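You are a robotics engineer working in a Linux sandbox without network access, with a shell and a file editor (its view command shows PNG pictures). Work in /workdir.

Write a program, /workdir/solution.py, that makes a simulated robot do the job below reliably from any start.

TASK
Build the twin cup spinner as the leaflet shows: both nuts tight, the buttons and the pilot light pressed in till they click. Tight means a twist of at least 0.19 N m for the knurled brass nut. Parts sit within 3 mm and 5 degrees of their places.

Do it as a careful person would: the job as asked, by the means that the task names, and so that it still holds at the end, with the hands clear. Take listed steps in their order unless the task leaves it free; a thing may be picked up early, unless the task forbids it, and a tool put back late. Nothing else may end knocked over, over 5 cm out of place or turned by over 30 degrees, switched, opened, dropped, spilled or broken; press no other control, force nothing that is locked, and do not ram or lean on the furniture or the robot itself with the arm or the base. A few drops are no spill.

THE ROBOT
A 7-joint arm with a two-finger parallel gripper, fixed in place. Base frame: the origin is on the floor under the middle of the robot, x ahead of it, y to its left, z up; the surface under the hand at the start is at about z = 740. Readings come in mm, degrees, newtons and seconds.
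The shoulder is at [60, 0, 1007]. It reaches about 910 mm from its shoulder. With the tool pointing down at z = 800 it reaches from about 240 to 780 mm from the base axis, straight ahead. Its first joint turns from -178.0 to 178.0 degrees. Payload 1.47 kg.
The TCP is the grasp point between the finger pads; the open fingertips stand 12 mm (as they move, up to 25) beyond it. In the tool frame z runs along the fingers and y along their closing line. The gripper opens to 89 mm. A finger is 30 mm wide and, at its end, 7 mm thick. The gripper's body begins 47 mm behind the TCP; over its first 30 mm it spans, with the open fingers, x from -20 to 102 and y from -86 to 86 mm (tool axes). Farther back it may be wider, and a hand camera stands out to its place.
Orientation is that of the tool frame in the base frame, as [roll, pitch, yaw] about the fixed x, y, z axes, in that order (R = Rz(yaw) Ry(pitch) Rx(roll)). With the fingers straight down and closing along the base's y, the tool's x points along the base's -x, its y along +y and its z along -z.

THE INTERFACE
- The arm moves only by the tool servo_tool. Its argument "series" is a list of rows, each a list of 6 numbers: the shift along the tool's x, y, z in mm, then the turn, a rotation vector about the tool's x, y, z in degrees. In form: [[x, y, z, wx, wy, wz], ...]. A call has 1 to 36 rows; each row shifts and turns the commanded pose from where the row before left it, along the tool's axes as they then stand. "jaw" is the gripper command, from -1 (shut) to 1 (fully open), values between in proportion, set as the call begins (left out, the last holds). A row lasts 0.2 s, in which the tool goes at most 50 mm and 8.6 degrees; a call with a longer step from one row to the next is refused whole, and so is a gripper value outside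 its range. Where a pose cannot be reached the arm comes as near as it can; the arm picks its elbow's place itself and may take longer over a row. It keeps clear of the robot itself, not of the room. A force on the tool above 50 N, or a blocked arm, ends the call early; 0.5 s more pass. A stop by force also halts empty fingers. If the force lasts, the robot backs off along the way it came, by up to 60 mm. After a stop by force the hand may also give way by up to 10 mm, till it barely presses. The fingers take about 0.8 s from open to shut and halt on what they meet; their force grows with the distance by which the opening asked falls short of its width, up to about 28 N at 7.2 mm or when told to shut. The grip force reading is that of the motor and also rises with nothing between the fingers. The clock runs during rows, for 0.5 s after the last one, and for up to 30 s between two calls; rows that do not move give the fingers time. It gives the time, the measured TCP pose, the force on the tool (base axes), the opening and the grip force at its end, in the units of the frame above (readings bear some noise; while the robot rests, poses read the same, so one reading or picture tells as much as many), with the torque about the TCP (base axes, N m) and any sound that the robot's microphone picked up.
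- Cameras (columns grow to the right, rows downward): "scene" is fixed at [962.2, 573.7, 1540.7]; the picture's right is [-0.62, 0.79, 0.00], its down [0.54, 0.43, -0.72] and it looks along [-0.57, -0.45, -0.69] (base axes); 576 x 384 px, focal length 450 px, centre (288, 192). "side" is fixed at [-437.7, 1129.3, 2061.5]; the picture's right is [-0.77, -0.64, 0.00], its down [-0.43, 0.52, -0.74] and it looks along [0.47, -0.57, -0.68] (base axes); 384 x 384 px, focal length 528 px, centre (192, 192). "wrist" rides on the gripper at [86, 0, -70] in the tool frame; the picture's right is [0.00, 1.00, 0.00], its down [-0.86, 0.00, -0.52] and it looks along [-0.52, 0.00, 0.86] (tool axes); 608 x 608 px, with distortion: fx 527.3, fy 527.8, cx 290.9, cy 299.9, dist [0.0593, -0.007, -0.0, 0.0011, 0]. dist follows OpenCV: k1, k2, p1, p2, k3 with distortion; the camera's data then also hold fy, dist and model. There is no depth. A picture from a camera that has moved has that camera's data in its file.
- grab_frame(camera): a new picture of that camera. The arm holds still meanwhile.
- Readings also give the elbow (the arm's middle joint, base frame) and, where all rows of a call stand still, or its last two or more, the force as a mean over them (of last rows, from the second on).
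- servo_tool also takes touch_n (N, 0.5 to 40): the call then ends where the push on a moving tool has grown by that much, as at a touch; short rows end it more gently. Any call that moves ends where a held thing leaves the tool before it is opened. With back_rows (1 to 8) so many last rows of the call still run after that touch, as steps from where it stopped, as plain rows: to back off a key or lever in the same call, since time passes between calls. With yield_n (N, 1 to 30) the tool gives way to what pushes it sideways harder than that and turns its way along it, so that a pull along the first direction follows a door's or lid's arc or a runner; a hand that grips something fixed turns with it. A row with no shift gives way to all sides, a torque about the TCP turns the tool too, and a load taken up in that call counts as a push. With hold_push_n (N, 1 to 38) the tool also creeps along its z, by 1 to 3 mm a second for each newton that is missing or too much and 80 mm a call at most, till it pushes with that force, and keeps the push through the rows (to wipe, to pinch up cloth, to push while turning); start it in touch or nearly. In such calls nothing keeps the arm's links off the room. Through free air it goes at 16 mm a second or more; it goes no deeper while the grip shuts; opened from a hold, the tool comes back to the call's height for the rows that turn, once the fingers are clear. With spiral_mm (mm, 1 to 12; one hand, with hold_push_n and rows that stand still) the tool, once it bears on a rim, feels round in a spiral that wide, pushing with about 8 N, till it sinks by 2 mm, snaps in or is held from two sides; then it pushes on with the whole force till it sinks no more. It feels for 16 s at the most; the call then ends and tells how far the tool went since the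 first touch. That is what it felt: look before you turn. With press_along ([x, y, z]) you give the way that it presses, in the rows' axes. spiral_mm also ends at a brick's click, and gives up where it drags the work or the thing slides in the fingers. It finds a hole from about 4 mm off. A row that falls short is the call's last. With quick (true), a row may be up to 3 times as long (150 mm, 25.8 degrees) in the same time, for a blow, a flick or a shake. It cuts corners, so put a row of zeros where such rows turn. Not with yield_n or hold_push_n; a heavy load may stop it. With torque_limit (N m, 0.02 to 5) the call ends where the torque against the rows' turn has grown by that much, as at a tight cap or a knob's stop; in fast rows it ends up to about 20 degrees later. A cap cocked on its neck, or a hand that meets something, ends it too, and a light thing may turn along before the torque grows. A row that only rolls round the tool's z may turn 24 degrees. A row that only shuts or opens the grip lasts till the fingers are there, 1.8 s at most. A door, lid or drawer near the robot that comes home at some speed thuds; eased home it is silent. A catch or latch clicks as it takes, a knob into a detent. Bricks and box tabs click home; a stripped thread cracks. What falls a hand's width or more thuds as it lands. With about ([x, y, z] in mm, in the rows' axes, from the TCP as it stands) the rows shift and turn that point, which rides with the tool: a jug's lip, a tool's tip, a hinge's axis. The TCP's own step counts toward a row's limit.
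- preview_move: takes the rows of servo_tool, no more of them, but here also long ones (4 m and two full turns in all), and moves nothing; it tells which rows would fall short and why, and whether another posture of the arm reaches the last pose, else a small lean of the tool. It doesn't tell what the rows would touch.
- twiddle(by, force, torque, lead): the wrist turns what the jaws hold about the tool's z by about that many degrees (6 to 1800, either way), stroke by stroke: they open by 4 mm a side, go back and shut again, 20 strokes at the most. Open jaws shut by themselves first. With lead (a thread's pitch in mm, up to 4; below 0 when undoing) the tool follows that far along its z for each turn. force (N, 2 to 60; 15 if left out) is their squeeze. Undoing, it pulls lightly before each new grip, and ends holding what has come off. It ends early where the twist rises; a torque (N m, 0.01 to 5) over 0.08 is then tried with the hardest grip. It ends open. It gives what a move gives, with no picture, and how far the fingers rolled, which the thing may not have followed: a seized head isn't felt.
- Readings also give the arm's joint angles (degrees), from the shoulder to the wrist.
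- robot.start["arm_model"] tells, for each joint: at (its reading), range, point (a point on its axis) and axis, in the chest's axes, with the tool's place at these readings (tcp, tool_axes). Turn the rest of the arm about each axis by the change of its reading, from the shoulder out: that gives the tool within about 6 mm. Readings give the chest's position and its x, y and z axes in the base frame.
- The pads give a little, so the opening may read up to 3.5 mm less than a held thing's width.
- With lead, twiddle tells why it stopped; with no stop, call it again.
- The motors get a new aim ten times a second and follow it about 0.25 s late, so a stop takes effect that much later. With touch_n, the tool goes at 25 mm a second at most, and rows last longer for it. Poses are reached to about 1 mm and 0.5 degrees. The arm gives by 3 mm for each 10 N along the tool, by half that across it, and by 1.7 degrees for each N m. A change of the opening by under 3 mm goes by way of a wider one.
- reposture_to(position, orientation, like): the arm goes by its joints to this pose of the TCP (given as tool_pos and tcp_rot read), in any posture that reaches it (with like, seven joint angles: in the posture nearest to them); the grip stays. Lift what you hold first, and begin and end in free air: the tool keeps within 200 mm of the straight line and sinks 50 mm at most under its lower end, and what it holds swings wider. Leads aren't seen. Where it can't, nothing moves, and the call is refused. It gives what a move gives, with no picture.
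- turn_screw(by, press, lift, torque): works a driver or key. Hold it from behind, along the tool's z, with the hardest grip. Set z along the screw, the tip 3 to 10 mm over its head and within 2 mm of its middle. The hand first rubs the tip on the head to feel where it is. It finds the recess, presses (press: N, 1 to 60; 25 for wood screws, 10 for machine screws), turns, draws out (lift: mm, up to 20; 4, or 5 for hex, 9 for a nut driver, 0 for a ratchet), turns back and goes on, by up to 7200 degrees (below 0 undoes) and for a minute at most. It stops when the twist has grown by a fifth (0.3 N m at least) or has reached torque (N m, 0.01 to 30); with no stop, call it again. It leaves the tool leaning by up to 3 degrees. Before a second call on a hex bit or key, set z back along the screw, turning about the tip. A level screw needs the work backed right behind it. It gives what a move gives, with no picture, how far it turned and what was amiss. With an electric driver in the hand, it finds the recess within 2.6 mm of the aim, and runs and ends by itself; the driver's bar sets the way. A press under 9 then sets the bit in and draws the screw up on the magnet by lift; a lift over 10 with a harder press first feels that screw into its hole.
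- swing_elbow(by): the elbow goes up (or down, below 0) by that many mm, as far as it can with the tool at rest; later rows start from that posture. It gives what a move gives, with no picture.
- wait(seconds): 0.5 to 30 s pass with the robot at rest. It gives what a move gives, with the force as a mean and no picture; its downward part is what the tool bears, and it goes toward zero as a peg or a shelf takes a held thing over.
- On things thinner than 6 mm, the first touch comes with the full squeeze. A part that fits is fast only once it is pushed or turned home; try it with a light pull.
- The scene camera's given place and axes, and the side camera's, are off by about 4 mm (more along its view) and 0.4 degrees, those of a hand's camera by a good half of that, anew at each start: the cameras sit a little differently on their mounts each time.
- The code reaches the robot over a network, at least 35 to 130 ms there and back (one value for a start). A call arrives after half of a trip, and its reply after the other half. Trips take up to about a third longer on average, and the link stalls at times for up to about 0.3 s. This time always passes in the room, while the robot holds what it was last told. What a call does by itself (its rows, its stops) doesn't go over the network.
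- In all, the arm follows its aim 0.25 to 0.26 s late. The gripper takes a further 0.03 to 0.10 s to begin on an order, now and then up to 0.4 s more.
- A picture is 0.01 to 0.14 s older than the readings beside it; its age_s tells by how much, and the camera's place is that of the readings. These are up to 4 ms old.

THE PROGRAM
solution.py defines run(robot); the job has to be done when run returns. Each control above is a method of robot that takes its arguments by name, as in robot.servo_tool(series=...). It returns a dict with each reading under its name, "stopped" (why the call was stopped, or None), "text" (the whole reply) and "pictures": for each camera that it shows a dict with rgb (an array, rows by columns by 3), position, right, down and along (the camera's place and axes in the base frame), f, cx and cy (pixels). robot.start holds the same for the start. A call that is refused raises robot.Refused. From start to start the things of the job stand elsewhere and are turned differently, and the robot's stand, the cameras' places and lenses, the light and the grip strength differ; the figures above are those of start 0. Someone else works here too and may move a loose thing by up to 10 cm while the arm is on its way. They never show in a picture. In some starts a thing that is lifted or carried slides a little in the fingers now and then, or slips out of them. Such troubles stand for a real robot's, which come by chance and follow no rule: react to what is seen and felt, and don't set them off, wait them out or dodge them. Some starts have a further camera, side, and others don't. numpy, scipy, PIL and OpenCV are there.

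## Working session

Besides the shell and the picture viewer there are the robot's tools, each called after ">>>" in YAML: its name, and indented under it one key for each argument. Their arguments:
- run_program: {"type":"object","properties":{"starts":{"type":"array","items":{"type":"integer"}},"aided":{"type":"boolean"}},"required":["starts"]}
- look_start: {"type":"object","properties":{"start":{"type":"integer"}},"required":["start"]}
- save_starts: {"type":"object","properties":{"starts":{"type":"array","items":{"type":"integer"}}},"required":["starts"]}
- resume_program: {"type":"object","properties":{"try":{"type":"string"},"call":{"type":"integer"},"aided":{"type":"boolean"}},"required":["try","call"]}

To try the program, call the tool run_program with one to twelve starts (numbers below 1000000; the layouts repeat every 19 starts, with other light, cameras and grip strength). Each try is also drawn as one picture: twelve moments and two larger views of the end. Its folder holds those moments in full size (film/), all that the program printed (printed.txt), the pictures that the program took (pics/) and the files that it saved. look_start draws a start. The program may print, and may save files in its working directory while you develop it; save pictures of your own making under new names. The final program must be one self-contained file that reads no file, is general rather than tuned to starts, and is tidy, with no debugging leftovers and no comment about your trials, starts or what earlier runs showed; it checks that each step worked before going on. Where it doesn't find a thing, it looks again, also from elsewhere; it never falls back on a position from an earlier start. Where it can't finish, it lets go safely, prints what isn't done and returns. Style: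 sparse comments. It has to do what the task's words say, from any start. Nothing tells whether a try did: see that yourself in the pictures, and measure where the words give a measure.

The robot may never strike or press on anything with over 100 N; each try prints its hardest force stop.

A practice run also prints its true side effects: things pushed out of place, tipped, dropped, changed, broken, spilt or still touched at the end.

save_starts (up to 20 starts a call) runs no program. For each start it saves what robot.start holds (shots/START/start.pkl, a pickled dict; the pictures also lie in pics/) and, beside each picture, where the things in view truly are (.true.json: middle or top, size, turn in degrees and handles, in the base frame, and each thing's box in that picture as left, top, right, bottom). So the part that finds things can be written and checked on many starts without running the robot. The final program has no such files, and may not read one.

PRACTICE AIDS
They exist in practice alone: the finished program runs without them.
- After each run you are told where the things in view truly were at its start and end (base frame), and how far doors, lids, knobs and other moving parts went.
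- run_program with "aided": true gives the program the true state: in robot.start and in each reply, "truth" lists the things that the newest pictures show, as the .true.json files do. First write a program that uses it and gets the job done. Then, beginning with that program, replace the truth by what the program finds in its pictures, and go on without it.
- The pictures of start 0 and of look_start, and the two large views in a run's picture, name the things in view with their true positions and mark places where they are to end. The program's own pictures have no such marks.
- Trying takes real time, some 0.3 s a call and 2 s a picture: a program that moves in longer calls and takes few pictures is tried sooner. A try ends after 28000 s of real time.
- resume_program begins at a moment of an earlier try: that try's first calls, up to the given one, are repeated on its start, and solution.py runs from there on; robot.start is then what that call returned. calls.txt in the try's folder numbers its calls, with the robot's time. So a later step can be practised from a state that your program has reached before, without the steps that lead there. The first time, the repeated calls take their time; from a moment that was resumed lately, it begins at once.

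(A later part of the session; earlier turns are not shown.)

```bash
cd /workdir && cat src/d_see.py src/e_kinds.py
```

```text
# ---------------------------------------------------------------- pictures

# stuff: hue, half its range, least chroma
TINTS = {"red": (8, 21, 0.45), "pink": (-24, 13, 0.28), "purple": (-54, 17, 0.28), "green": (150, 35, 0.35),
         "orange": (58, 10, 0.8), "yellow": (81, 12, 0.6), "brass": (83, 17, 0.56)}
WOOD = np.array([180, 153, 118])


def likeness(stuff, rgb):
    """How much colours look like a stuff, from 0 to 1; None for a stuff with no colour of its own."""
    if stuff not in TINTS and stuff not in ("black", "grey", "white"):
        return None
    logs = np.log(rgb + 4)
    a, b = logs[..., 0] - logs[..., 1], logs[..., 1] - logs[..., 2]
    chroma, light = np.hypot(a, b), rgb[..., 1]
    if stuff in TINTS:
        hue, half, least = TINTS[stuff]
        off = np.abs(wrap(np.degrees(np.arctan2(b, a)) - hue))
        return ramp(off, half + 4, half - 4) * ramp(chroma, 0.8 * least, 1.2 * least)
    if stuff == "black":
        return ramp(light, 100, 60) * ramp(chroma, 0.7, 0.45)
    return ramp(chroma, 0.36, 0.22) * (ramp(light, 50, 100) if stuff == "white" else ramp(light, 190, 150))


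def sample(image, uv):
    flat = np.ascontiguousarray(uv, np.float32).reshape(-1, uv.shape[-2], 2)
    out = cv2.remap(image, flat, None, cv2.INTER_LINEAR, borderMode=cv2.BORDER_REPLICATE)
    return out.reshape(uv.shape[:-1] + image.shape[2:])


class Camera:
    """What is known of the wrist camera: its mount, its colour gains and the work frame that it looks at."""

    def __init__(self, picture, tool):
        self.mount = inv(tool) @ pose(picture["position"], frame_yz(np.array(picture["down"]), picture["along"]))
        self.gain = np.ones(3, np.float32)
        self.work = np.eye(4)


class View:
    def __init__(self, picture, camera, hand, width):
        self.rgb, self.camera, self.hand, self.fingers = picture["rgb"], camera, hand, fingers(round(width))
        self.focal = np.array([picture["f"], picture.get("fy", picture["f"])])
        self.centre = np.array([picture["cx"], picture["cy"]])
        self.dist = np.array(picture.get("dist", np.zeros(5)), float)
        self.size = np.array(self.rgb.shape[1::-1])
        self.smooth = cv2.GaussianBlur(self.rgb.astype(np.float32), (0, 0), 0.7)

    @property
    def tool(self):
        return inv(self.camera.work) @ self.hand

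    @property
    def T(self):
        return self.tool @ self.camera.mount

    @property
    def eye(self):
        return self.T[:3, 3]

    def colours(self, uv):
        return sample(self.smooth, uv) * self.camera.gain

    def project(self, points):
        local = apply(inv(self.T), points)
        depth = np.maximum(local[..., 2], 5)
        x, y = np.clip(local[..., 0] / depth, -1.5, 1.5), np.clip(local[..., 1] / depth, -1.5, 1.5)
        k1, k2, p1, p2, k3 = self.dist
        r2 = x * x + y * y
        radial = 1 + r2 * (k1 + r2 * (k2 + r2 * k3))
        return np.stack([x * radial + 2 * p1 * x * y + p2 * (r2 + 2 * x * x),
                         y * radial + 2 * p2 * x * y + p1 * (r2 + 2 * y * y)], -1) * self.focal + self.centre

    def rays(self, uv):
        K = np.array([[self.focal[0], 0, self.centre[0]], [0, self.focal[1], self.centre[1]], [0, 0, 1]])
        xy = cv2.undistortPoints(np.array(uv, float).reshape(-1, 1, 2), K, self.dist)[:, 0]
        return unit(np.column_stack([xy, np.ones(len(xy))])) @ self.T[:3, :3].T

    def at_height(self, uv, z):
        rays = self.rays(uv)
        return self.eye + rays * ((z - self.eye[2]) / np.minimum(rays[:, 2], -0.05))[:, None]

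    def shows(self, points, others=()):
        """Which points lie in the picture, hidden neither by the fingers nor by other shapes."""
        uv, eye = self.project(points), self.eye
        seen = ((uv > 3) & (uv < self.size - 4)).all(1)
        if not seen.any():
            return seen
        middle = points[seen].mean(0)
        ray, spread = unit(middle - eye), norm(points[seen] - middle, axis=1).max()
        for shape, T in [(self.fingers, self.tool), *others]:
            if seen.any() and norm(np.cross(T[:3, 3] - eye, ray)) < shape.radius + spread:
                back = inv(T)
                shrink = -0.3 if shape is self.fingers else 0.8
                seen[seen] = ~shape.hides(apply(back, eye), apply(back, points[seen]), shrink)
        return seen


def match(shape, T, view, reach, others):
    """Seeks the shape's edges across their run: points, pixels, normals, offsets, worth and sureness."""
    points, tangents, sides, _ = shape.outline(apply(inv(T), view.eye), 1 / view.focal[0])
    seen = view.shows(apply(T, points), others)
    if seen.sum() < 4:
        return None
    points, tangents, sides = points[seen], tangents[seen], sides[seen]
    uv = view.project(apply(T, points))
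    along = unit(view.project(apply(T, points + 0.1 * tangents)) - uv)
    normal = along[:, ::-1] * (-1, 1)
    steps = np.arange(-reach - 2.5, reach + 2.6, 0.5)
    lines = uv[:, None] + steps[:, None] * normal[:, None]
    left, middle, right = view.colours(np.array([lines + k * along[:, None] for k in (-1.5, 0, 1.5)]))
    profile, steps = (left + middle + right) / 3, steps[4:-4]
    slope = profile[:, 5:-3] - profile[:, 3:-5]
    steep = norm(slope, axis=2)
    sure = (steep - 0.5 * norm((right - left)[:, 4:-4], axis=2) - 1) / (profile[:, 4:-4, 1] + 40)
    sure = np.maximum(sure, 0) / (np.abs(sure) + 0.04)
    sure[:, 1:-1] *= (steep[:, 1:-1] >= steep[:, 2:]) & (steep[:, 1:-1] > steep[:, :-2])
    sure[:, [0, -1]] = 0
    dark = np.isin(sides, ("black", "hole"))
    sure[slope.sum(2) * (1.0 * dark[:, :1] - dark[:, 1:]) < 0] *= 0.2
    border = sides[:, 0] != sides[:, 1]
    for stuff in set(sides[border].flat):
        rows = border & (sides == stuff).any(1)
        like = likeness(stuff, profile[rows])
        if like is not None:
            first = sides[rows, :1] == stuff
            inner, outer = np.where(first, like[:, :-8], like[:, 8:]), np.where(first, like[:, 8:], like[:, :-8])
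            trust = 0.75 if stuff in TINTS else 0.4
            outer *= ~(sides[rows] == "hole").any(1, keepdims=True) * (1 if stuff in TINTS else 0.3)
            sure[rows] *= (1 - trust * (1 - inner)) * (1 - 0.8 * trust * outer)
    row, k = np.arange(len(uv)), (sure * np.exp(-(steps / reach) ** 2)).argmax(1).clip(1, len(steps) - 2)
    a, b, c = steep[row, k - 1], steep[row, k], steep[row, k + 1]
    offset = steps[k] + np.clip(0.25 * (a - c) / np.minimum(a - 2 * b + c, -1e-6), -0.25, 0.25)
    return points, uv + offset[:, None] * normal, normal, offset, np.where(border, 1, 0.5), sure[row, k]


def fit(shape, T, views, slack, reaches=(6, 3, 2), others=(), axes=np.eye(3), mount_slack=(1e-4, 1e-4), prior=None):
    """Lays the shape's edges on the pictures; slack is how far it may be off along and about the axes."""
    camera, prior = views[0].camera, T if prior is None else prior
    slack = np.r_[slack, np.repeat(mount_slack, 3)] * np.tile(np.repeat([1, np.pi / 180], 3), 2)
    mount = camera.mount
    for reach in reaches:
        found = [(view, match(shape, T, view, reach, others)) for view in views]
        for _ in range(3):
            moved = inv(mount) @ camera.mount
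            H = np.diag(slack ** -2.0)
            g = H @ np.r_[(T[:3, 3] - prior[:3, 3]) @ axes, rotvec(T[:3, :3] @ prior[:3, :3].T) @ axes,
                          moved[:3, 3], rotvec(moved[:3, :3])]
            for view, edges in found:
                if edges is None:
                    continue
                points, pixels, normal, _, worth, sure = edges
                C, points = view.T, apply(T, points)
                miss = ((view.project(points) - pixels) * normal).sum(1)
                local = apply(inv(C), points)
                pull = np.column_stack([normal, -(normal * local[:, :2]).sum(1) / local[:, 2]])
                pull *= view.focal[0] / local[:, 2:]
                force = pull @ C[:3, :3].T
                J = np.hstack([force @ axes, np.cross(points - T[:3, 3], force) @ axes, -pull, -np.cross(local, pull)])
                scale = max(0.7, reach / 2.5)
                weight = worth * sure / (scale ** 2 + miss ** 2) / 3
                H += J.T @ (J * weight[:, None])
                g += J.T @ (weight * miss)
            step = -np.linalg.solve(H, g)
            T = pose(T[:3, 3] + axes @ step[:3], Rotation.from_rotvec(axes @ step[3:6]).as_matrix() @ T[:3, :3])
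            if mount_slack[0] > 0.01:
                camera.mount = camera.mount @ small_pose(step[6:])
    return T


def facing(shape, T, view):
    """The skin that faces the camera: points, their stuff and how large they look."""
    eye = apply(inv(T), view.eye)
    area = (unit(eye - shape.skin) * shape.normal).sum(1)
    front = area > 0.15
    front[front] = ~shape.hides(eye, shape.skin[front])
    return apply(T, shape.skin[front]), shape.stuff[shape.skin_of[front]], area[front] * (1.6 * shape.pitch) ** 2


def colouring(shape, colours, stuffs, area):
    """For each stuff, how much of its skin has a fitting colour, and how much shows."""
    tally = {}
    for stuff in set(stuffs):
        rows = stuffs == stuff
        like = likeness(stuff, colours[rows])
        if like is None:
            foreign = [likeness(other, colours[rows]) for other in set(shape.stuff) & set(TINTS)]
            if stuff == "hole" or not foreign:
                continue
            like = 1 - 0.6 * np.max(foreign, 0)
        tally[stuff] = np.array([like @ area[rows], area[rows].sum()])
    return tally


def blend(tallies):
    sums = [sum(tally.get(stuff, 0) for tally in tallies) for stuff in set().union(*tallies)]
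    return np.average([good / total for good, total in sums], weights=[total ** 0.5 for _, total in sums]) if sums else 1.0


def compare(shape, T, views, others, reach):
    """The edges found, the edges expected and how well the colours fit."""
    hits, total, tallies = 0.0, 3.0, []
    for view in views:
        edges = match(shape, T, view, reach, others)
        if edges is None:
            continue
        offset, worth, sure = edges[3:]
        hits += worth @ (np.minimum(1, 1.5 * sure) * np.exp(-(1.2 * offset / reach) ** 2))
        total += worth.sum()
        points, stuffs, area = facing(shape, T, view)
        seen = view.shows(points, others)
        if seen.any():
            tallies.append(colouring(shape, view.colours(view.project(points[seen])), stuffs[seen], area[seen]))
    return hits, total, blend(tallies)


def agreement(shape, T, views, others=(), reach=2):
    """How well the pictures bear out a pose, from 0 to 1."""
    hits, total, colour = compare(shape, T, views, others, reach)
    return hits / total * colour


def evidence(shape, T, views, others):
    """Like agreement, but it favours the pose that explains more edges."""
    hits, total, colour = compare(shape, T, views, others, 3)
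    return (hits - 0.25 * total) * colour


# ---------------------------------------------------------------- kinds of parts

SPIN = [turn(Z, a) for a in range(0, 360, 15)]
SAME, HALF, QUARTERS, FLIP = SPIN[:1], SPIN[::12], SPIN[::6], turn(X, 180)
SPIN_AND_FLIP = SPIN + [FLIP @ S for S in SPIN]

STANDOFF = 50

Grip = collections.namedtuple("Grip", "T width cost")


def grips(centres, axes, width, depths, offsets=(0,), cost=0.0):
    """Ways to take a part across an axis; depths are those of the fingertips past the centre, the best first."""
    return [Grip(pose(centre, frame_yz(axis, turn(axis, pitch) @ (-X if axis[2] else -Z)))
                 @ pose((offset, 0, depth - fingertip(width))), width, cost + 5 * k + abs(offset))
            for centre, axis, pitch, (k, depth), offset
            in itertools.product(centres, axes, range(0, 360, 15), enumerate(depths), offsets)]


@functools.lru_cache(None)
def swept(width, play):
    """Points of the fingers as they come in open and shut on a part."""
    return np.vstack([fingers(width).cloud, fingers(width + play // 2).edge, fingers(width + play).cloud]
                     + [fingers(width + play).edge - back * Z for back in (12, 30, STANDOFF)])


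PALM_SWEPT = np.vstack([PALM.cloud, PALM.edge - STANDOFF * Z])


class Kind:
    """turns leave a part the same and lookalikes nearly so; rests point up when it lies still, the first as built."""

    def __init__(self, name, shape, turns, rests, grips, marks=(), lookalikes=(), flat_top=False):
        self.name, self.shape, self.turns, self.rests, self.all_grips = name, shape, np.array(turns), unit(rests), grips
        self.marks, self.lookalikes, self.flat_top = marks, lookalikes, flat_top
        self.round = len(turns) >= len(SPIN)

    def grips(self):
        def clear(grip):
            points = apply(grip.T, np.vstack([swept(round(grip.width) + 2, 4)[::2], PALM.cloud]))
            return self.shape.distance(points[norm(points, axis=1) < self.shape.radius + 9]).min() > 0.3
        return list(filter(clear, self.all_grips))

    def attitudes(self):
        if self.round or self.shape.radius > 100:
            ups = [turn(Y, a) @ Z for a in range(0, 181, 30)]
        else:
            ups = [unit(up) for up in itertools.product((0, 1, -1), repeat=3) if any(up)]
        distinct = {}
        for R in (S @ swing(up, Z) for up in ups for S in SPIN):
            distinct.setdefault(min(map(tuple, np.round(R @ self.turns + 1e-4, 2).reshape(-1, 9).tolist())), R)
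        return list(distinct.values())

    def nearest(self, T, goal):
        """The pose that equals T by symmetry and is turned most like the goal."""
        R = T[:3, :3] @ self.turns
        R = R[(R * goal[:3, :3]).sum((1, 2)).argmax()]
        return pose(T[:3, 3], swing(goal[:3, 2], R[:, 2]) @ goal[:3, :3] if self.round else R)

    def apart(self, T, goal):
        R = self.nearest(T, goal)[:3, :3] @ goal[:3, :3].T
        return norm(T[:3, 3] - goal[:3, 3]), np.degrees(norm(rotvec(R)))


motor = Kind("motor", MOTOR, SAME, [Z, Y, -Y, X, -Z],
             grips([(-14, 0, 15)], [Y, -Y], 46, (12, 7, 3), (0, -6, 6))
             + grips([(-14, 0, 0), (-14, 0, -15)], [Y, -Y], 46, (8, 4), cost=20)
             + grips([(-14, 18 * a, 21 * b) for a in SIDES for b in SIDES], [X, -X], 20, (9, 6, 3), cost=60),
             marks=("brass", "black"), lookalikes=[turn(X, a) for a in (90, 180, 270)])
tube = Kind("spacer tube", TUBE, SPIN_AND_FLIP, [Z, X],
            grips([(0, 0, 36)], [Y], 14, (12, 8, 5), (0, -9, 9)) + grips([(0, 0, 0)], [Y], 14, (5,), cost=20),
            flat_top=True)
hood = Kind("hood", HOOD, SAME, [Z, -X, X, -Z, Y, -Y],
            grips([(0, 0, 36)], [X, -X], 53, (14, 8), (0, -20, 20))
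            + grips([(0, 80 * a, 30 * b) for a in SIDES for b in SIDES] + [(0, 0, -36)], [X, -X], 53, (22, 14), cost=60),
            flat_top=True, lookalikes=[turn(Z, 180), FLIP, turn(Y, 180)])
nut = Kind("nut", NUT, SPIN, [Z, X, -Z],
           grips([(0, 0, 2)], [Y], 25.2, (5.5, 3.5), (0, -5, 5, -10, 10))
           + grips([(0, 0, 0)], [Z, -Z], 14, (7, 4), (0, -8, 8), cost=10)
           + grips([(0, 0, 2)], [Y], 25.2, (1,), cost=40),
           marks=("brass",), lookalikes=[FLIP], flat_top=True)
button = Kind("button", BUTTON, SPIN, [Z, X, -Z], grips([(0, 0, 0.8)], [Y], 21, (3.8, 5.5), (0, -5, 5, -9, 9)),
              marks=("red", "black"))
pilot = Kind("pilot light", PILOT, SPIN, [Z, X, -Z], grips([(0, 0, 1.2)], [Y], 17, (3.8, 5.5), (0, -5, 5, -9, 9)),
             marks=("green", "black"))
post = Kind("roller post", POST, HALF, [Z, X, Y, -Z],
            grips([(0, 0, 9)], [X], 10, (12, 7)) + grips([(0, 0, 10)], [Y], 42, (12, 7, 3), (0, -12, 12), cost=8)
            + grips([(0, 0, -10)], [Y], 42, (7, 3), (0, -12, 12), cost=20),
            flat_top=True, lookalikes=[turn(X, a) for a in (90, 180, 270)])
roller = Kind("roller", ROLLER, SPIN_AND_FLIP, [X, Z],
              grips([(0, 0, 0)], [Z], 26.8, (7, 4), (0, -7, 7))
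              + grips([(0, 0, 9.7)], [Y], 18, (4,), (0, -9, 9), cost=80),
              marks=("yellow",))
pan = Kind("drip pan", PAN, HALF, [Z, X, -Z],
           grips([(0, 0, 2)], [Y], 54, (3.3, 1), (0, -10, 10)) + grips([(0, 0, 2)], [X], 80, (3.3,), cost=60)
           + grips([(28, 0, 0), (-28, 0, 0)], [Y], 54, (4, 1), (0, -10, 10), cost=40),
           marks=("pink",), lookalikes=[FLIP], flat_top=True)
foam_arm = Kind("foam arm", FOAM_ARM, QUARTERS, [X],
                grips([(0, 0, -38)], [S @ Y for S in SPIN[:6]], 21.8, (8, 5))
                + grips([(0, 0, 56)], [S @ Y for S in SPIN[:6]], 47.6, (10,), cost=40),
                marks=("orange",), lookalikes=[turn(Z, a) for a in (30, 60)])


class Place:
    """Where a part belongs; it is guided over the last entry mm, by the part at another place if it has a host."""

    def __init__(self, kind, at, R, entry, host=None):
        self.kind, self.T, self.entry, self.host = kind, pose(at, R), entry, host
        self.part = None

    @property
    def goal(self):
        if self.host is None:
            return self.T
        host = self.host.kind.nearest(self.host.part.T, self.host.T)
        mate = apply(self.T, (0, 0, -92)) if self.kind is foam_arm else self.T[:3, 3]
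        moved = (apply(host @ inv(self.host.T), mate) - mate) * (1, 1, 0)
        yaw = heading((host[:3, :3] @ self.host.T[:3, :3].T)[:, 0]) if self.kind is roller else 0
        return pose(self.T[:3, 3] + moved, turn(Z, yaw) @ self.T[:3, :3])


def leaflet():
    upright, across, lying = np.eye(3), turn(Z, -90), turn(X, 90)
    motors = [Place(motor, (-42 * s, 104, 62), across, 13) for s in SIDES]
    cover = Place(hood, (0, 124, 55), across, 112)
    posts = [Place(post, (-42 * s, -12, 29), across, 14) for s in SIDES]
    return [*motors,
            *(Place(tube, (-84 * s, 124, 53), upright, 112) for s in SIDES),
            cover,
            *(Place(nut, (-84 * s, 124, 111), upright, 14) for s in SIDES),
            Place(pilot, (0, 124, 107.1), upright, 8, cover),
            *(Place(button, (-38 * s, 124, 107.6), upright, 8, cover) for s in SIDES),
            *posts,
            *(Place(roller, (host.T[0, 3] - 11 * s, -12, 48), lying, 13, host) for host in posts for s in SIDES),
            *(Place(pan, (-42 * s, -86, 14), across, 5) for s in SIDES),
            *(Place(foam_arm, (host.T[0, 3], -17.5, 64.7), lying, 13, host) for host in motors)]
```

```bash
cd /workdir && cat src/f_kin.py src/g_bench.py
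```

```text
# ---------------------------------------------------------------- the arm

class Kinematics:
    def __init__(self, start):
        model = start["arm_model"]
        chest = pose(start["chest position"], np.array(start["chest axes"], float).T)
        self.at = np.radians(model["at"])
        self.low, self.high = np.radians(model["range"]).T
        self.points = apply(chest, model["point"])
        self.axes = unit(np.array(model["axis"]) @ chest[:3, :3].T)
        axes = np.array(model["tool_axes"], float)
        self.tool = chest @ pose(model["tcp"], frame_yz(axes[1], axes[2]))

    def forward(self, q):
        """Tool poses, joint points and joint axes for rows of joint angles."""
        n = len(q)
        R, p = np.tile(np.eye(3), (n, 1, 1)), np.zeros((n, 3))
        points, axes = np.zeros((n, 7, 3)), np.zeros((n, 7, 3))
        for j, (point, axis) in enumerate(zip(self.points, self.axes)):
            points[:, j], axes[:, j] = R @ point + p, R @ axis
            K = np.cross(np.eye(3), axis)
            a = (q[:, j] - self.at[j])[:, None, None]
            R = R @ (np.eye(3) + np.sin(a) * K + (1 - np.cos(a)) * (K @ K))
            p = points[:, j] - R @ point
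        T = np.tile(np.eye(4), (n, 1, 1))
        T[:, :3, :3], T[:, :3, 3] = R, p
        return T @ self.tool, points, axes

    def elbow_up(self, goals):
        wrist = goals[:, :3, 3] - 245 * goals[:, :3, 2] - self.points[0]
        q = np.tile(np.radians([0.0, 10, 0, 105, 0, 65, 0]), (len(goals), 1))
        q[:, 0] = np.arctan2(wrist[:, 1], wrist[:, 0])
        D = self.forward(q)[0][:, :3, :3].transpose(0, 2, 1) @ goals[:, :3, :3]
        q[:, 6] = np.arctan2(D[:, 1, 0] - D[:, 0, 1], D[:, 0, 0] + D[:, 1, 1])
        return q

    def solve(self, goals, seed=None, spare=12):
        """Joint angles for tool poses, and which of the poses are reached with room to spare."""
        goals = np.array(goals, float).reshape(-1, 4, 4)
        q = self.elbow_up(goals) if seed is None else np.array(np.broadcast_to(seed, (len(goals), 7)))
        low, high = self.low + np.radians(spare) * np.array([1, 1, 1, 2.2, 1, 1, 1]), self.high - np.radians(spare)
        ease = np.array([1, 1, 0.35, 1, 1, 1, 1])
        for _ in range(22):
            T, points, axes = self.forward(q)
            miss = np.hstack([(goals[:, :3, 3] - T[:, :3, 3]) / 300,
                              rotvec(goals[:, :3, :3] @ T[:, :3, :3].transpose(0, 2, 1))])
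            if np.abs(miss).max() < 5e-4:
                break
            J = np.concatenate([np.cross(axes, T[:, None, :3, 3] - points) / 300, axes], 2) * ease[:, None]
            step = (J @ np.linalg.solve(J.transpose(0, 2, 1) @ J + 2e-3 * np.eye(6), miss[..., None]))[..., 0] * ease
            step *= np.minimum(1, 0.5 / np.maximum(np.abs(step).max(1, keepdims=True), 1e-9))
            q = np.clip(q + step, low, high)
        return q, (np.abs(miss).max(1) < 4e-3) & (np.abs(q[:, 2]) < np.radians(60))

    def underside(self, q):
        """Points on the lower side of the forearm and the wrist."""
        T, points, _ = self.forward(q)
        chain = np.concatenate([np.linspace(points[:, 3], points[:, 5], 8, axis=1),
                                np.linspace(points[:, 5], T[:, :3, 3] - 180 * T[:, :3, 2], 3, axis=1)], 1)
        around = 62 * unit([d for d in itertools.product((-1, 0, 1), (-1, 0, 1), (-1, 0)) if any(d)])
        return (chain[:, :, None] + around).reshape(len(q), -1, 3)


class Trouble(Exception):
    """A step went wrong and may be tried anew."""


def between(a, b, share):
    spin = Rotation.from_rotvec(share * rotvec(b[:3, :3] @ a[:3, :3].T)).as_matrix()
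    return pose(a[:3, 3] + share * (b[:3, 3] - a[:3, 3]), spin @ a[:3, :3])


def gap(a, b):
    return norm(b[:3, 3] - a[:3, 3]), np.degrees(norm(rotvec(b[:3, :3] @ a[:3, :3].T)))


def paced(path, step):
    """One pose for each row along a path, easing in and out."""
    lengths = [max(d / step, a / min(8.0, step / 3.5), 1e-6) for d, a in map(gap, path, path[1:])]
    ends, marks = np.r_[0, np.cumsum(lengths)], [0.0]
    while marks[-1] < ends[-1]:
        marks.append(marks[-1] + min(1, 0.25 + 0.5 * np.sqrt(min(marks[-1], ends[-1] - marks[-1]))))
    places = np.interp(np.array(marks[1:]) * ends[-1] / marks[-1], ends, np.arange(len(path))) - 1e-9
    return [between(path[int(at)], path[int(at) + 1], at % 1) for at in places]


class Arm:
    """The robot, moved by poses of the work frame."""

    def __init__(self, robot):
        self.robot, self.reading = robot, robot.start
        self.kinematics = Kinematics(robot.start)
        self.camera = Camera(robot.start["pictures"]["wrist"], self.measured)
        self.commanded = self.measured
        self.opening = 88.0
        self.heard = ""

    @property
    def measured(self):
        return pose(self.reading["tool_pos"], Rotation.from_euler("xyz", self.reading["tcp_rot"], degrees=True).as_matrix())

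    @property
    def tool(self):
        return inv(self.camera.work) @ self.measured

    @property
    def aim(self):
        return inv(self.camera.work) @ self.commanded

    @property
    def joints(self):
        return np.radians(self.reading["joint angles"])

    @property
    def width(self):
        return self.reading["width"]

    def solve(self, poses, **options):
        return self.kinematics.solve(self.camera.work @ np.array(poses), **options)

    def underside(self, q):
        return apply(inv(self.camera.work), self.kinematics.underside(q))

    def call(self, control, **arguments):
        try:
            self.reading = getattr(self.robot, control)(**arguments)
        except self.robot.Refused as refusal:
            raise Trouble(f"{control} was refused: {refusal}")
        self.heard += self.reading["text"]
        return self.reading["stopped"]

    def feel(self, control, **arguments):
        """A call in which the robot finds its own way."""
        stopped = self.call(control, **arguments)
        self.commanded = self.measured
        return stopped

    def follow(self, path, step, **options):
        poses = [self.commanded] + [self.camera.work @ T for T in paced([self.aim, *path], step)]
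        for first in range(0, len(poses) - 1, 36):
            some = poses[first:first + 37]
            rows = [inv(a) @ b for a, b in zip(some, some[1:])]
            stopped = self.call("servo_tool", **options,
                                series=[[*D[:3, 3].tolist(), *np.degrees(rotvec(D[:3, :3])).tolist()] for D in rows])
            self.commanded = some[-1]
            if stopped and "as was asked" in stopped:
                way = unit(some[-1][:3, 3] - some[0][:3, 3])
                self.commanded = shifted(some[-1], way * (way @ (self.measured[:3, 3] - some[-1][:3, 3])))
                return True
            if stopped or gap(self.commanded, self.measured)[0] > 15:
                self.commanded = self.measured
                raise Trouble(stopped or "the arm fell short")
        return False

    def move(self, goal, step=20):
        if max(gap(self.aim, goal)) > 0.01:
            self.follow([goal], step)

    def home_in(self, goal, point):
        """Nudges the hand till a point that rides with it stands over its goal; the joints move in small steps."""
        for k in range(8):
            miss = (apply(goal, point) - apply(self.tool, point)) * (1, 1, 0)
            if norm(miss) < 0.25 + 0.03 * k:
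                break
            ahead = (apply(self.aim, point) - apply(goal, point)) * (1, 1, 0)
            lean = pose(point, turn(turn(Z, 137 * k) @ X, 0.12 * min(k, 1))) @ pose(-point)
            self.move(shifted(goal @ lean, 0.6 * (ahead + miss)))

    def touch(self, goal, force, step=1.0):
        """Goes straight toward the goal; tells whether it met something."""
        return self.follow([goal], step, touch_n=force)

    def open(self, width):
        if abs(width - self.opening) > 0.5:
            self.opening = width
            self.call("servo_tool", series=[[0.0] * 6] * 3, jaw=float(np.clip(width / 44 - 1, -1, 1)))

    def reposture(self, goal):
        T = self.camera.work @ goal
        self.call("reposture_to", position=T[:3, 3].tolist(), like=np.degrees(self.solve([goal])[0][0]).tolist(),
                  orientation=Rotation.from_matrix(T[:3, :3]).as_euler("xyz", degrees=True).tolist())
        self.commanded = T
        if self.reading["stopped"]:
            self.commanded = self.measured
            raise Trouble(self.reading["stopped"])

    def picture(self):
        self.call("wait", seconds=0.5)
        return View(self.robot.grab_frame(camera="wrist")["pictures"]["wrist"], self.camera, self.measured, self.width)


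# ---------------------------------------------------------------- the bench

class Relief:
    """Heights over the work frame, one for each square millimetre."""
    CORNER = np.array([-450, -750])

    def __init__(self, z=None):
        self.z = np.full((950, 1600), TABLE, np.float32) if z is None else z

    def plus(self, things):
        z = self.z.copy()
        for shape, T in things:
            cloud = apply(T, shape.cloud)[:, :2] - self.CORNER
            (i, j), (k, l) = np.clip([cloud.min(0) - 4, cloud.max(0) + 5], 0, z.shape).astype(int)
            if k > i and l > j:
                z[i:k, j:l] = np.maximum(z[i:k, j:l], self.top(shape, T.tobytes(), i, j, k, l))
        return Relief(z)

    @staticmethod
    @functools.lru_cache(80)
    def top(shape, T, i, j, k, l):
        back, far = inv(np.frombuffer(T).reshape(4, 4)), 1e5
        cells = np.mgrid[i:k, j:l, 0:1].reshape(3, -1).T + np.r_[Relief.CORNER, 0.0]
        eye = cells.mean(0) + far * Z
        rays = unit(cells - eye)
        depth = [shape.cast(apply(back, eye), some @ back[:3, :3].T)[0] for some in np.array_split(rays, len(rays) // 20000 + 1)]
        return (far + np.concatenate(depth) * rays[:, 2]).reshape(k - i, l - j).astype(np.float32)

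    def grown(self, margin):
        size = 2 * margin + 1
        kernel = cv2.getStructuringElement(cv2.MORPH_ELLIPSE if margin < 7 else cv2.MORPH_RECT, (size, size))
        return Relief(cv2.dilate(self.z, kernel))

    def under(self, points):
        cell = np.clip(np.rint(points[..., :2]).astype(int) - self.CORNER, 0, np.array(self.z.shape) - 1)
        return self.z[cell[..., 0], cell[..., 1]]

    def room(self, points):
        """How far the points could sink before they touch."""
        return (points[..., 2] - self.under(points)).min(-1)


def on_table(p):
    return -245 < p[0] < 400 and -620 < p[1] < 700


def blobs(view, stuff):
    """Middles and areas, in pixels, of the patches of a colour."""
    mask = likeness(stuff, view.smooth[::2, ::2] * view.camera.gain) > 0.5
    mask = cv2.morphologyEx(mask.astype(np.uint8), cv2.MORPH_OPEN, np.ones((2, 2)))
    found = {}
    for gap in (3, 13) if stuff == "yellow" else (3,):
        _, _, stats, middles = cv2.connectedComponentsWithStats(cv2.morphologyEx(mask, cv2.MORPH_CLOSE, np.ones((gap, gap))))
        found.update({tuple(np.round(2 * m - 1)): 4 * row[4] for m, row in zip(middles[1:], stats[1:]) if row[4] > 8})
    return [(np.array(middle), area) for middle, area in found.items()]


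class Search:
    """Looks for parts of one kind in some pictures, among things whose places are known."""

    def __init__(self, kind, views, others, ground):
        self.kind, self.shape, self.views, self.others, self.ground = kind, kind.shape, views, list(others), ground
        self.found = []

    def landed(self, T, ray):
        """The pose slid along a line of sight till it rests on something."""
        cloud = apply(T, self.shape.cloud[::3])
        first = T[:3, 3] + ray * (TABLE - cloud[:, 2].min()) / ray[2]
        shift = first - T[:3, 3]
        for _ in range(2):
            shift = shift - ray * min(self.ground.room(cloud + shift), 0) / ray[2]
        return shifted(T, shift)

    def by_colour(self, view, stuff, middle, pixels):
        shape, ray = self.shape, view.rays(middle)[0]
        spot = view.at_height(middle, 5)[0]
        size = pixels * (norm(spot - view.eye) / view.focal[0]) ** 2 * (ray @ view.T[:3, 2]) ** 3
        whole = (shape.stuff[shape.skin_of] == stuff).sum() * (1.6 * shape.pitch) ** 2
        taken = self.others + [(shape, T) for score, T in self.found if score > 0.45]
        if not (on_table(spot) and 0.03 < size / whole < 1.1 and view.shows(view.at_height(middle, 7), taken)[0]):
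            return []
        guesses = []
        for R in self.kind.attitudes:
            points, stuffs, area = facing(shape, pose(spot, R), view)
            mark = stuffs == stuff
            if 0.4 < area[mark].sum() / size < 4:
                T = self.landed(pose(2 * spot - np.average(points[mark], 0, area[mark]), R), ray)
                colours = view.colours(view.project(points + T[:3, 3] - spot))
                cover = min(1, area[mark].sum() / size * (norm(spot - view.eye) / norm(T[:3, 3] - view.eye)) ** 2)
                guesses.append((cover * blend([colouring(shape, colours, stuffs, area)]), T))
        return best(guesses, 30)

    def by_top(self, view, up):
        """Slides the outline of the part's top over the picture, rectified at that height."""
        shape, R = self.shape, swing(up, Z)
        points, tangents = (a @ R.T for a in shape.outline(400 * up, 1 / view.focal[0])[:2])
        level = np.median(points[:, 2])
        points, tangents = (a[np.abs(points[:, 2] - level) < 12] for a in (points, tangents))
        height = level - (shape.cloud @ up).min() - 3
        n = 400 if shape.radius < 45 else 256 if shape.radius < 60 else 200
        step = 1.3 * (view.eye[2] - height) / n
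        cells = np.mgrid[0:n, 0:n, 0:1][..., 0].transpose(1, 2, 0) - np.array([n / 2, n / 2, 0])
        plane = view.at_height(view.size / 2, height)[0] + step * cells
        uv = view.project(plane)
        image = cv2.GaussianBlur(view.colours(uv), (0, 0), 0.6)
        slope = cv2.Sobel(image, -1, 0, 1) + 1j * cv2.Sobel(image, -1, 1, 0)
        field = (slope ** 2).sum(2) * ((uv > 2) & (uv < view.size - 3)).all(2)
        spectrum = fft2(field / (np.abs(field) + (0.25 * (image[..., 1] + 40)) ** 2))
        spectrum *= np.exp(-14 * np.add.outer(fftfreq(n) ** 2, fftfreq(n) ** 2)).astype(np.float32)
        same = sum(angle(S @ up, up) < 1 for S in self.kind.turns)
        count = 1 if same > 4 else int(2.2 * norm(points[:, :2], axis=1).max() / step / same)
        top, yaws = np.zeros((n, n), np.float32), np.zeros((n, n))
        for yaw in np.arange(count) * 360 / same / count:
            template = np.zeros((n, n), np.complex64)
            i, j = np.rint((points @ turn(Z, yaw).T)[:, :2] / step).astype(int).T % n
            template[i, j] = -(tangents @ turn(Z, yaw).T @ (1, 1j, 0)) ** 2
            score = ifft2(spectrum * fft2(template).conj()).real
            yaws[score > top], top = yaw, np.maximum(top, score)
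        peaks = np.argwhere((top == cv2.dilate(top, np.ones((15, 15)))) & (top > 0))
        return [pose(plane[i, j] - level * Z, turn(Z, yaws[i, j]) @ R)
                for i, j in best([(top[i, j], (i, j)) for i, j in peaks], 5)]

    def rating(self, T):
        cloud = apply(T, self.shape.cloud)
        if not on_table(T[:3, 3]) or any(norm(T[:3, 3] - at[:3, 3]) < shape.radius + self.shape.radius
                                         and np.mean(shape.distance(apply(inv(at), cloud[::4])) < -1.5) > 0.12
                                         for shape, at in self.others):
            return 0.0
        floating = max(0, self.ground.room(cloud) - 2)
        return agreement(self.shape, T, self.facing(T), self.others) / (1 + (floating / 12) ** 2)

    def facing(self, T):
        return [view for view in self.views if view.shows(apply(T, self.shape.edge[::5])).mean() > 0.3]

    def try_out(self, view, guesses, count):
        rough = [(agreement(self.shape, T, [view], self.others, 5), T) for T in guesses if on_table(T[:3, 3])]
        for T in best([guess for guess in rough if guess[0] > 0.15], count):
            T = fit(self.shape, T, [view], (6, 6, 2, 6, 6, 15), (8, 4), self.others)
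            T = fit(self.shape, T, self.facing(T) or [view], (4, 4, 5, 10, 10, 10), (6, 3, 2), self.others)
            self.found.append((self.rating(T), T))

    def refined(self, T):
        return fit(self.shape, T, self.views, (6, 6, 6, 15, 15, 15), (14, 8, 4, 2), self.others)

    def settle(self, guess):
        """The best pose near a guess, its rating, and by how much it beats its lookalikes."""
        kind, shape = self.kind, self.shape
        T = self.refined(guess)
        self.found.append((self.rating(T), T))
        self.run(1)
        T = best([row for row in self.found if gap(row[1], guess)[0] < 20 + shape.radius / 2] or self.found, 1)[0]
        rivals = [(evidence(shape, T, self.views, self.others), T)
                  for T in (self.refined(T @ pose(R=R)) for R in [np.eye(3), *kind.lookalikes])]
        top, T = max(rivals, key=lambda row: row[0])
        second = max([score for score, other in rivals if kind.apart(other, T)[1] > 20], default=0)
        up = max((kind.rests @ kind.turns).reshape(-1, 3), key=lambda up: T[2, :3] @ up)
        level = pose(T[:3, 3], swing(T[:3, :3] @ up, Z) @ T[:3, :3])
        if gap(level, T)[1] < 1 + 80 / shape.radius:
            T = fit(shape, level, self.views, (2, 2, 2, 0.01, 0.01, 3), (3, 2), self.others)
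        return T, self.rating(T), (top - second) / max(top, 1)

    def distinct(self, least):
        kept = []
        for score, T in sorted(self.found, key=lambda row: -row[0]):
            cloud = apply(T, self.shape.cloud[::3])
            if score > least and all(np.mean(self.shape.distance(apply(inv(at), cloud)) < 1) < 0.08 for _, at in kept):
                kept.append((score, T))
        return kept

    def run(self, count):
        for stuff in self.kind.marks:
            patches = [(-norm(middle - view.size * (0.5, 0.42)), (view, stuff, middle, pixels))
                       for view in self.views for middle, pixels in blobs(view, stuff)]
            for patch in best(patches, 150):
                if len(self.distinct(0.45)) < count:
                    self.try_out(patch[0], self.by_colour(*patch), 6)
        for up in self.kind.rests if self.kind.flat_top else ():
            if len(self.distinct(0.45)) < count:
                for view in (view for view in self.views if angle(view.T[:3, 2], -Z) < 28):
                    guesses = [self.landed(T, unit(T[:3, 3] - view.eye)) for T in self.by_top(view, up)]
                    self.try_out(view, guesses, 3)
        return self.distinct(0.05)[:count + 1]
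```

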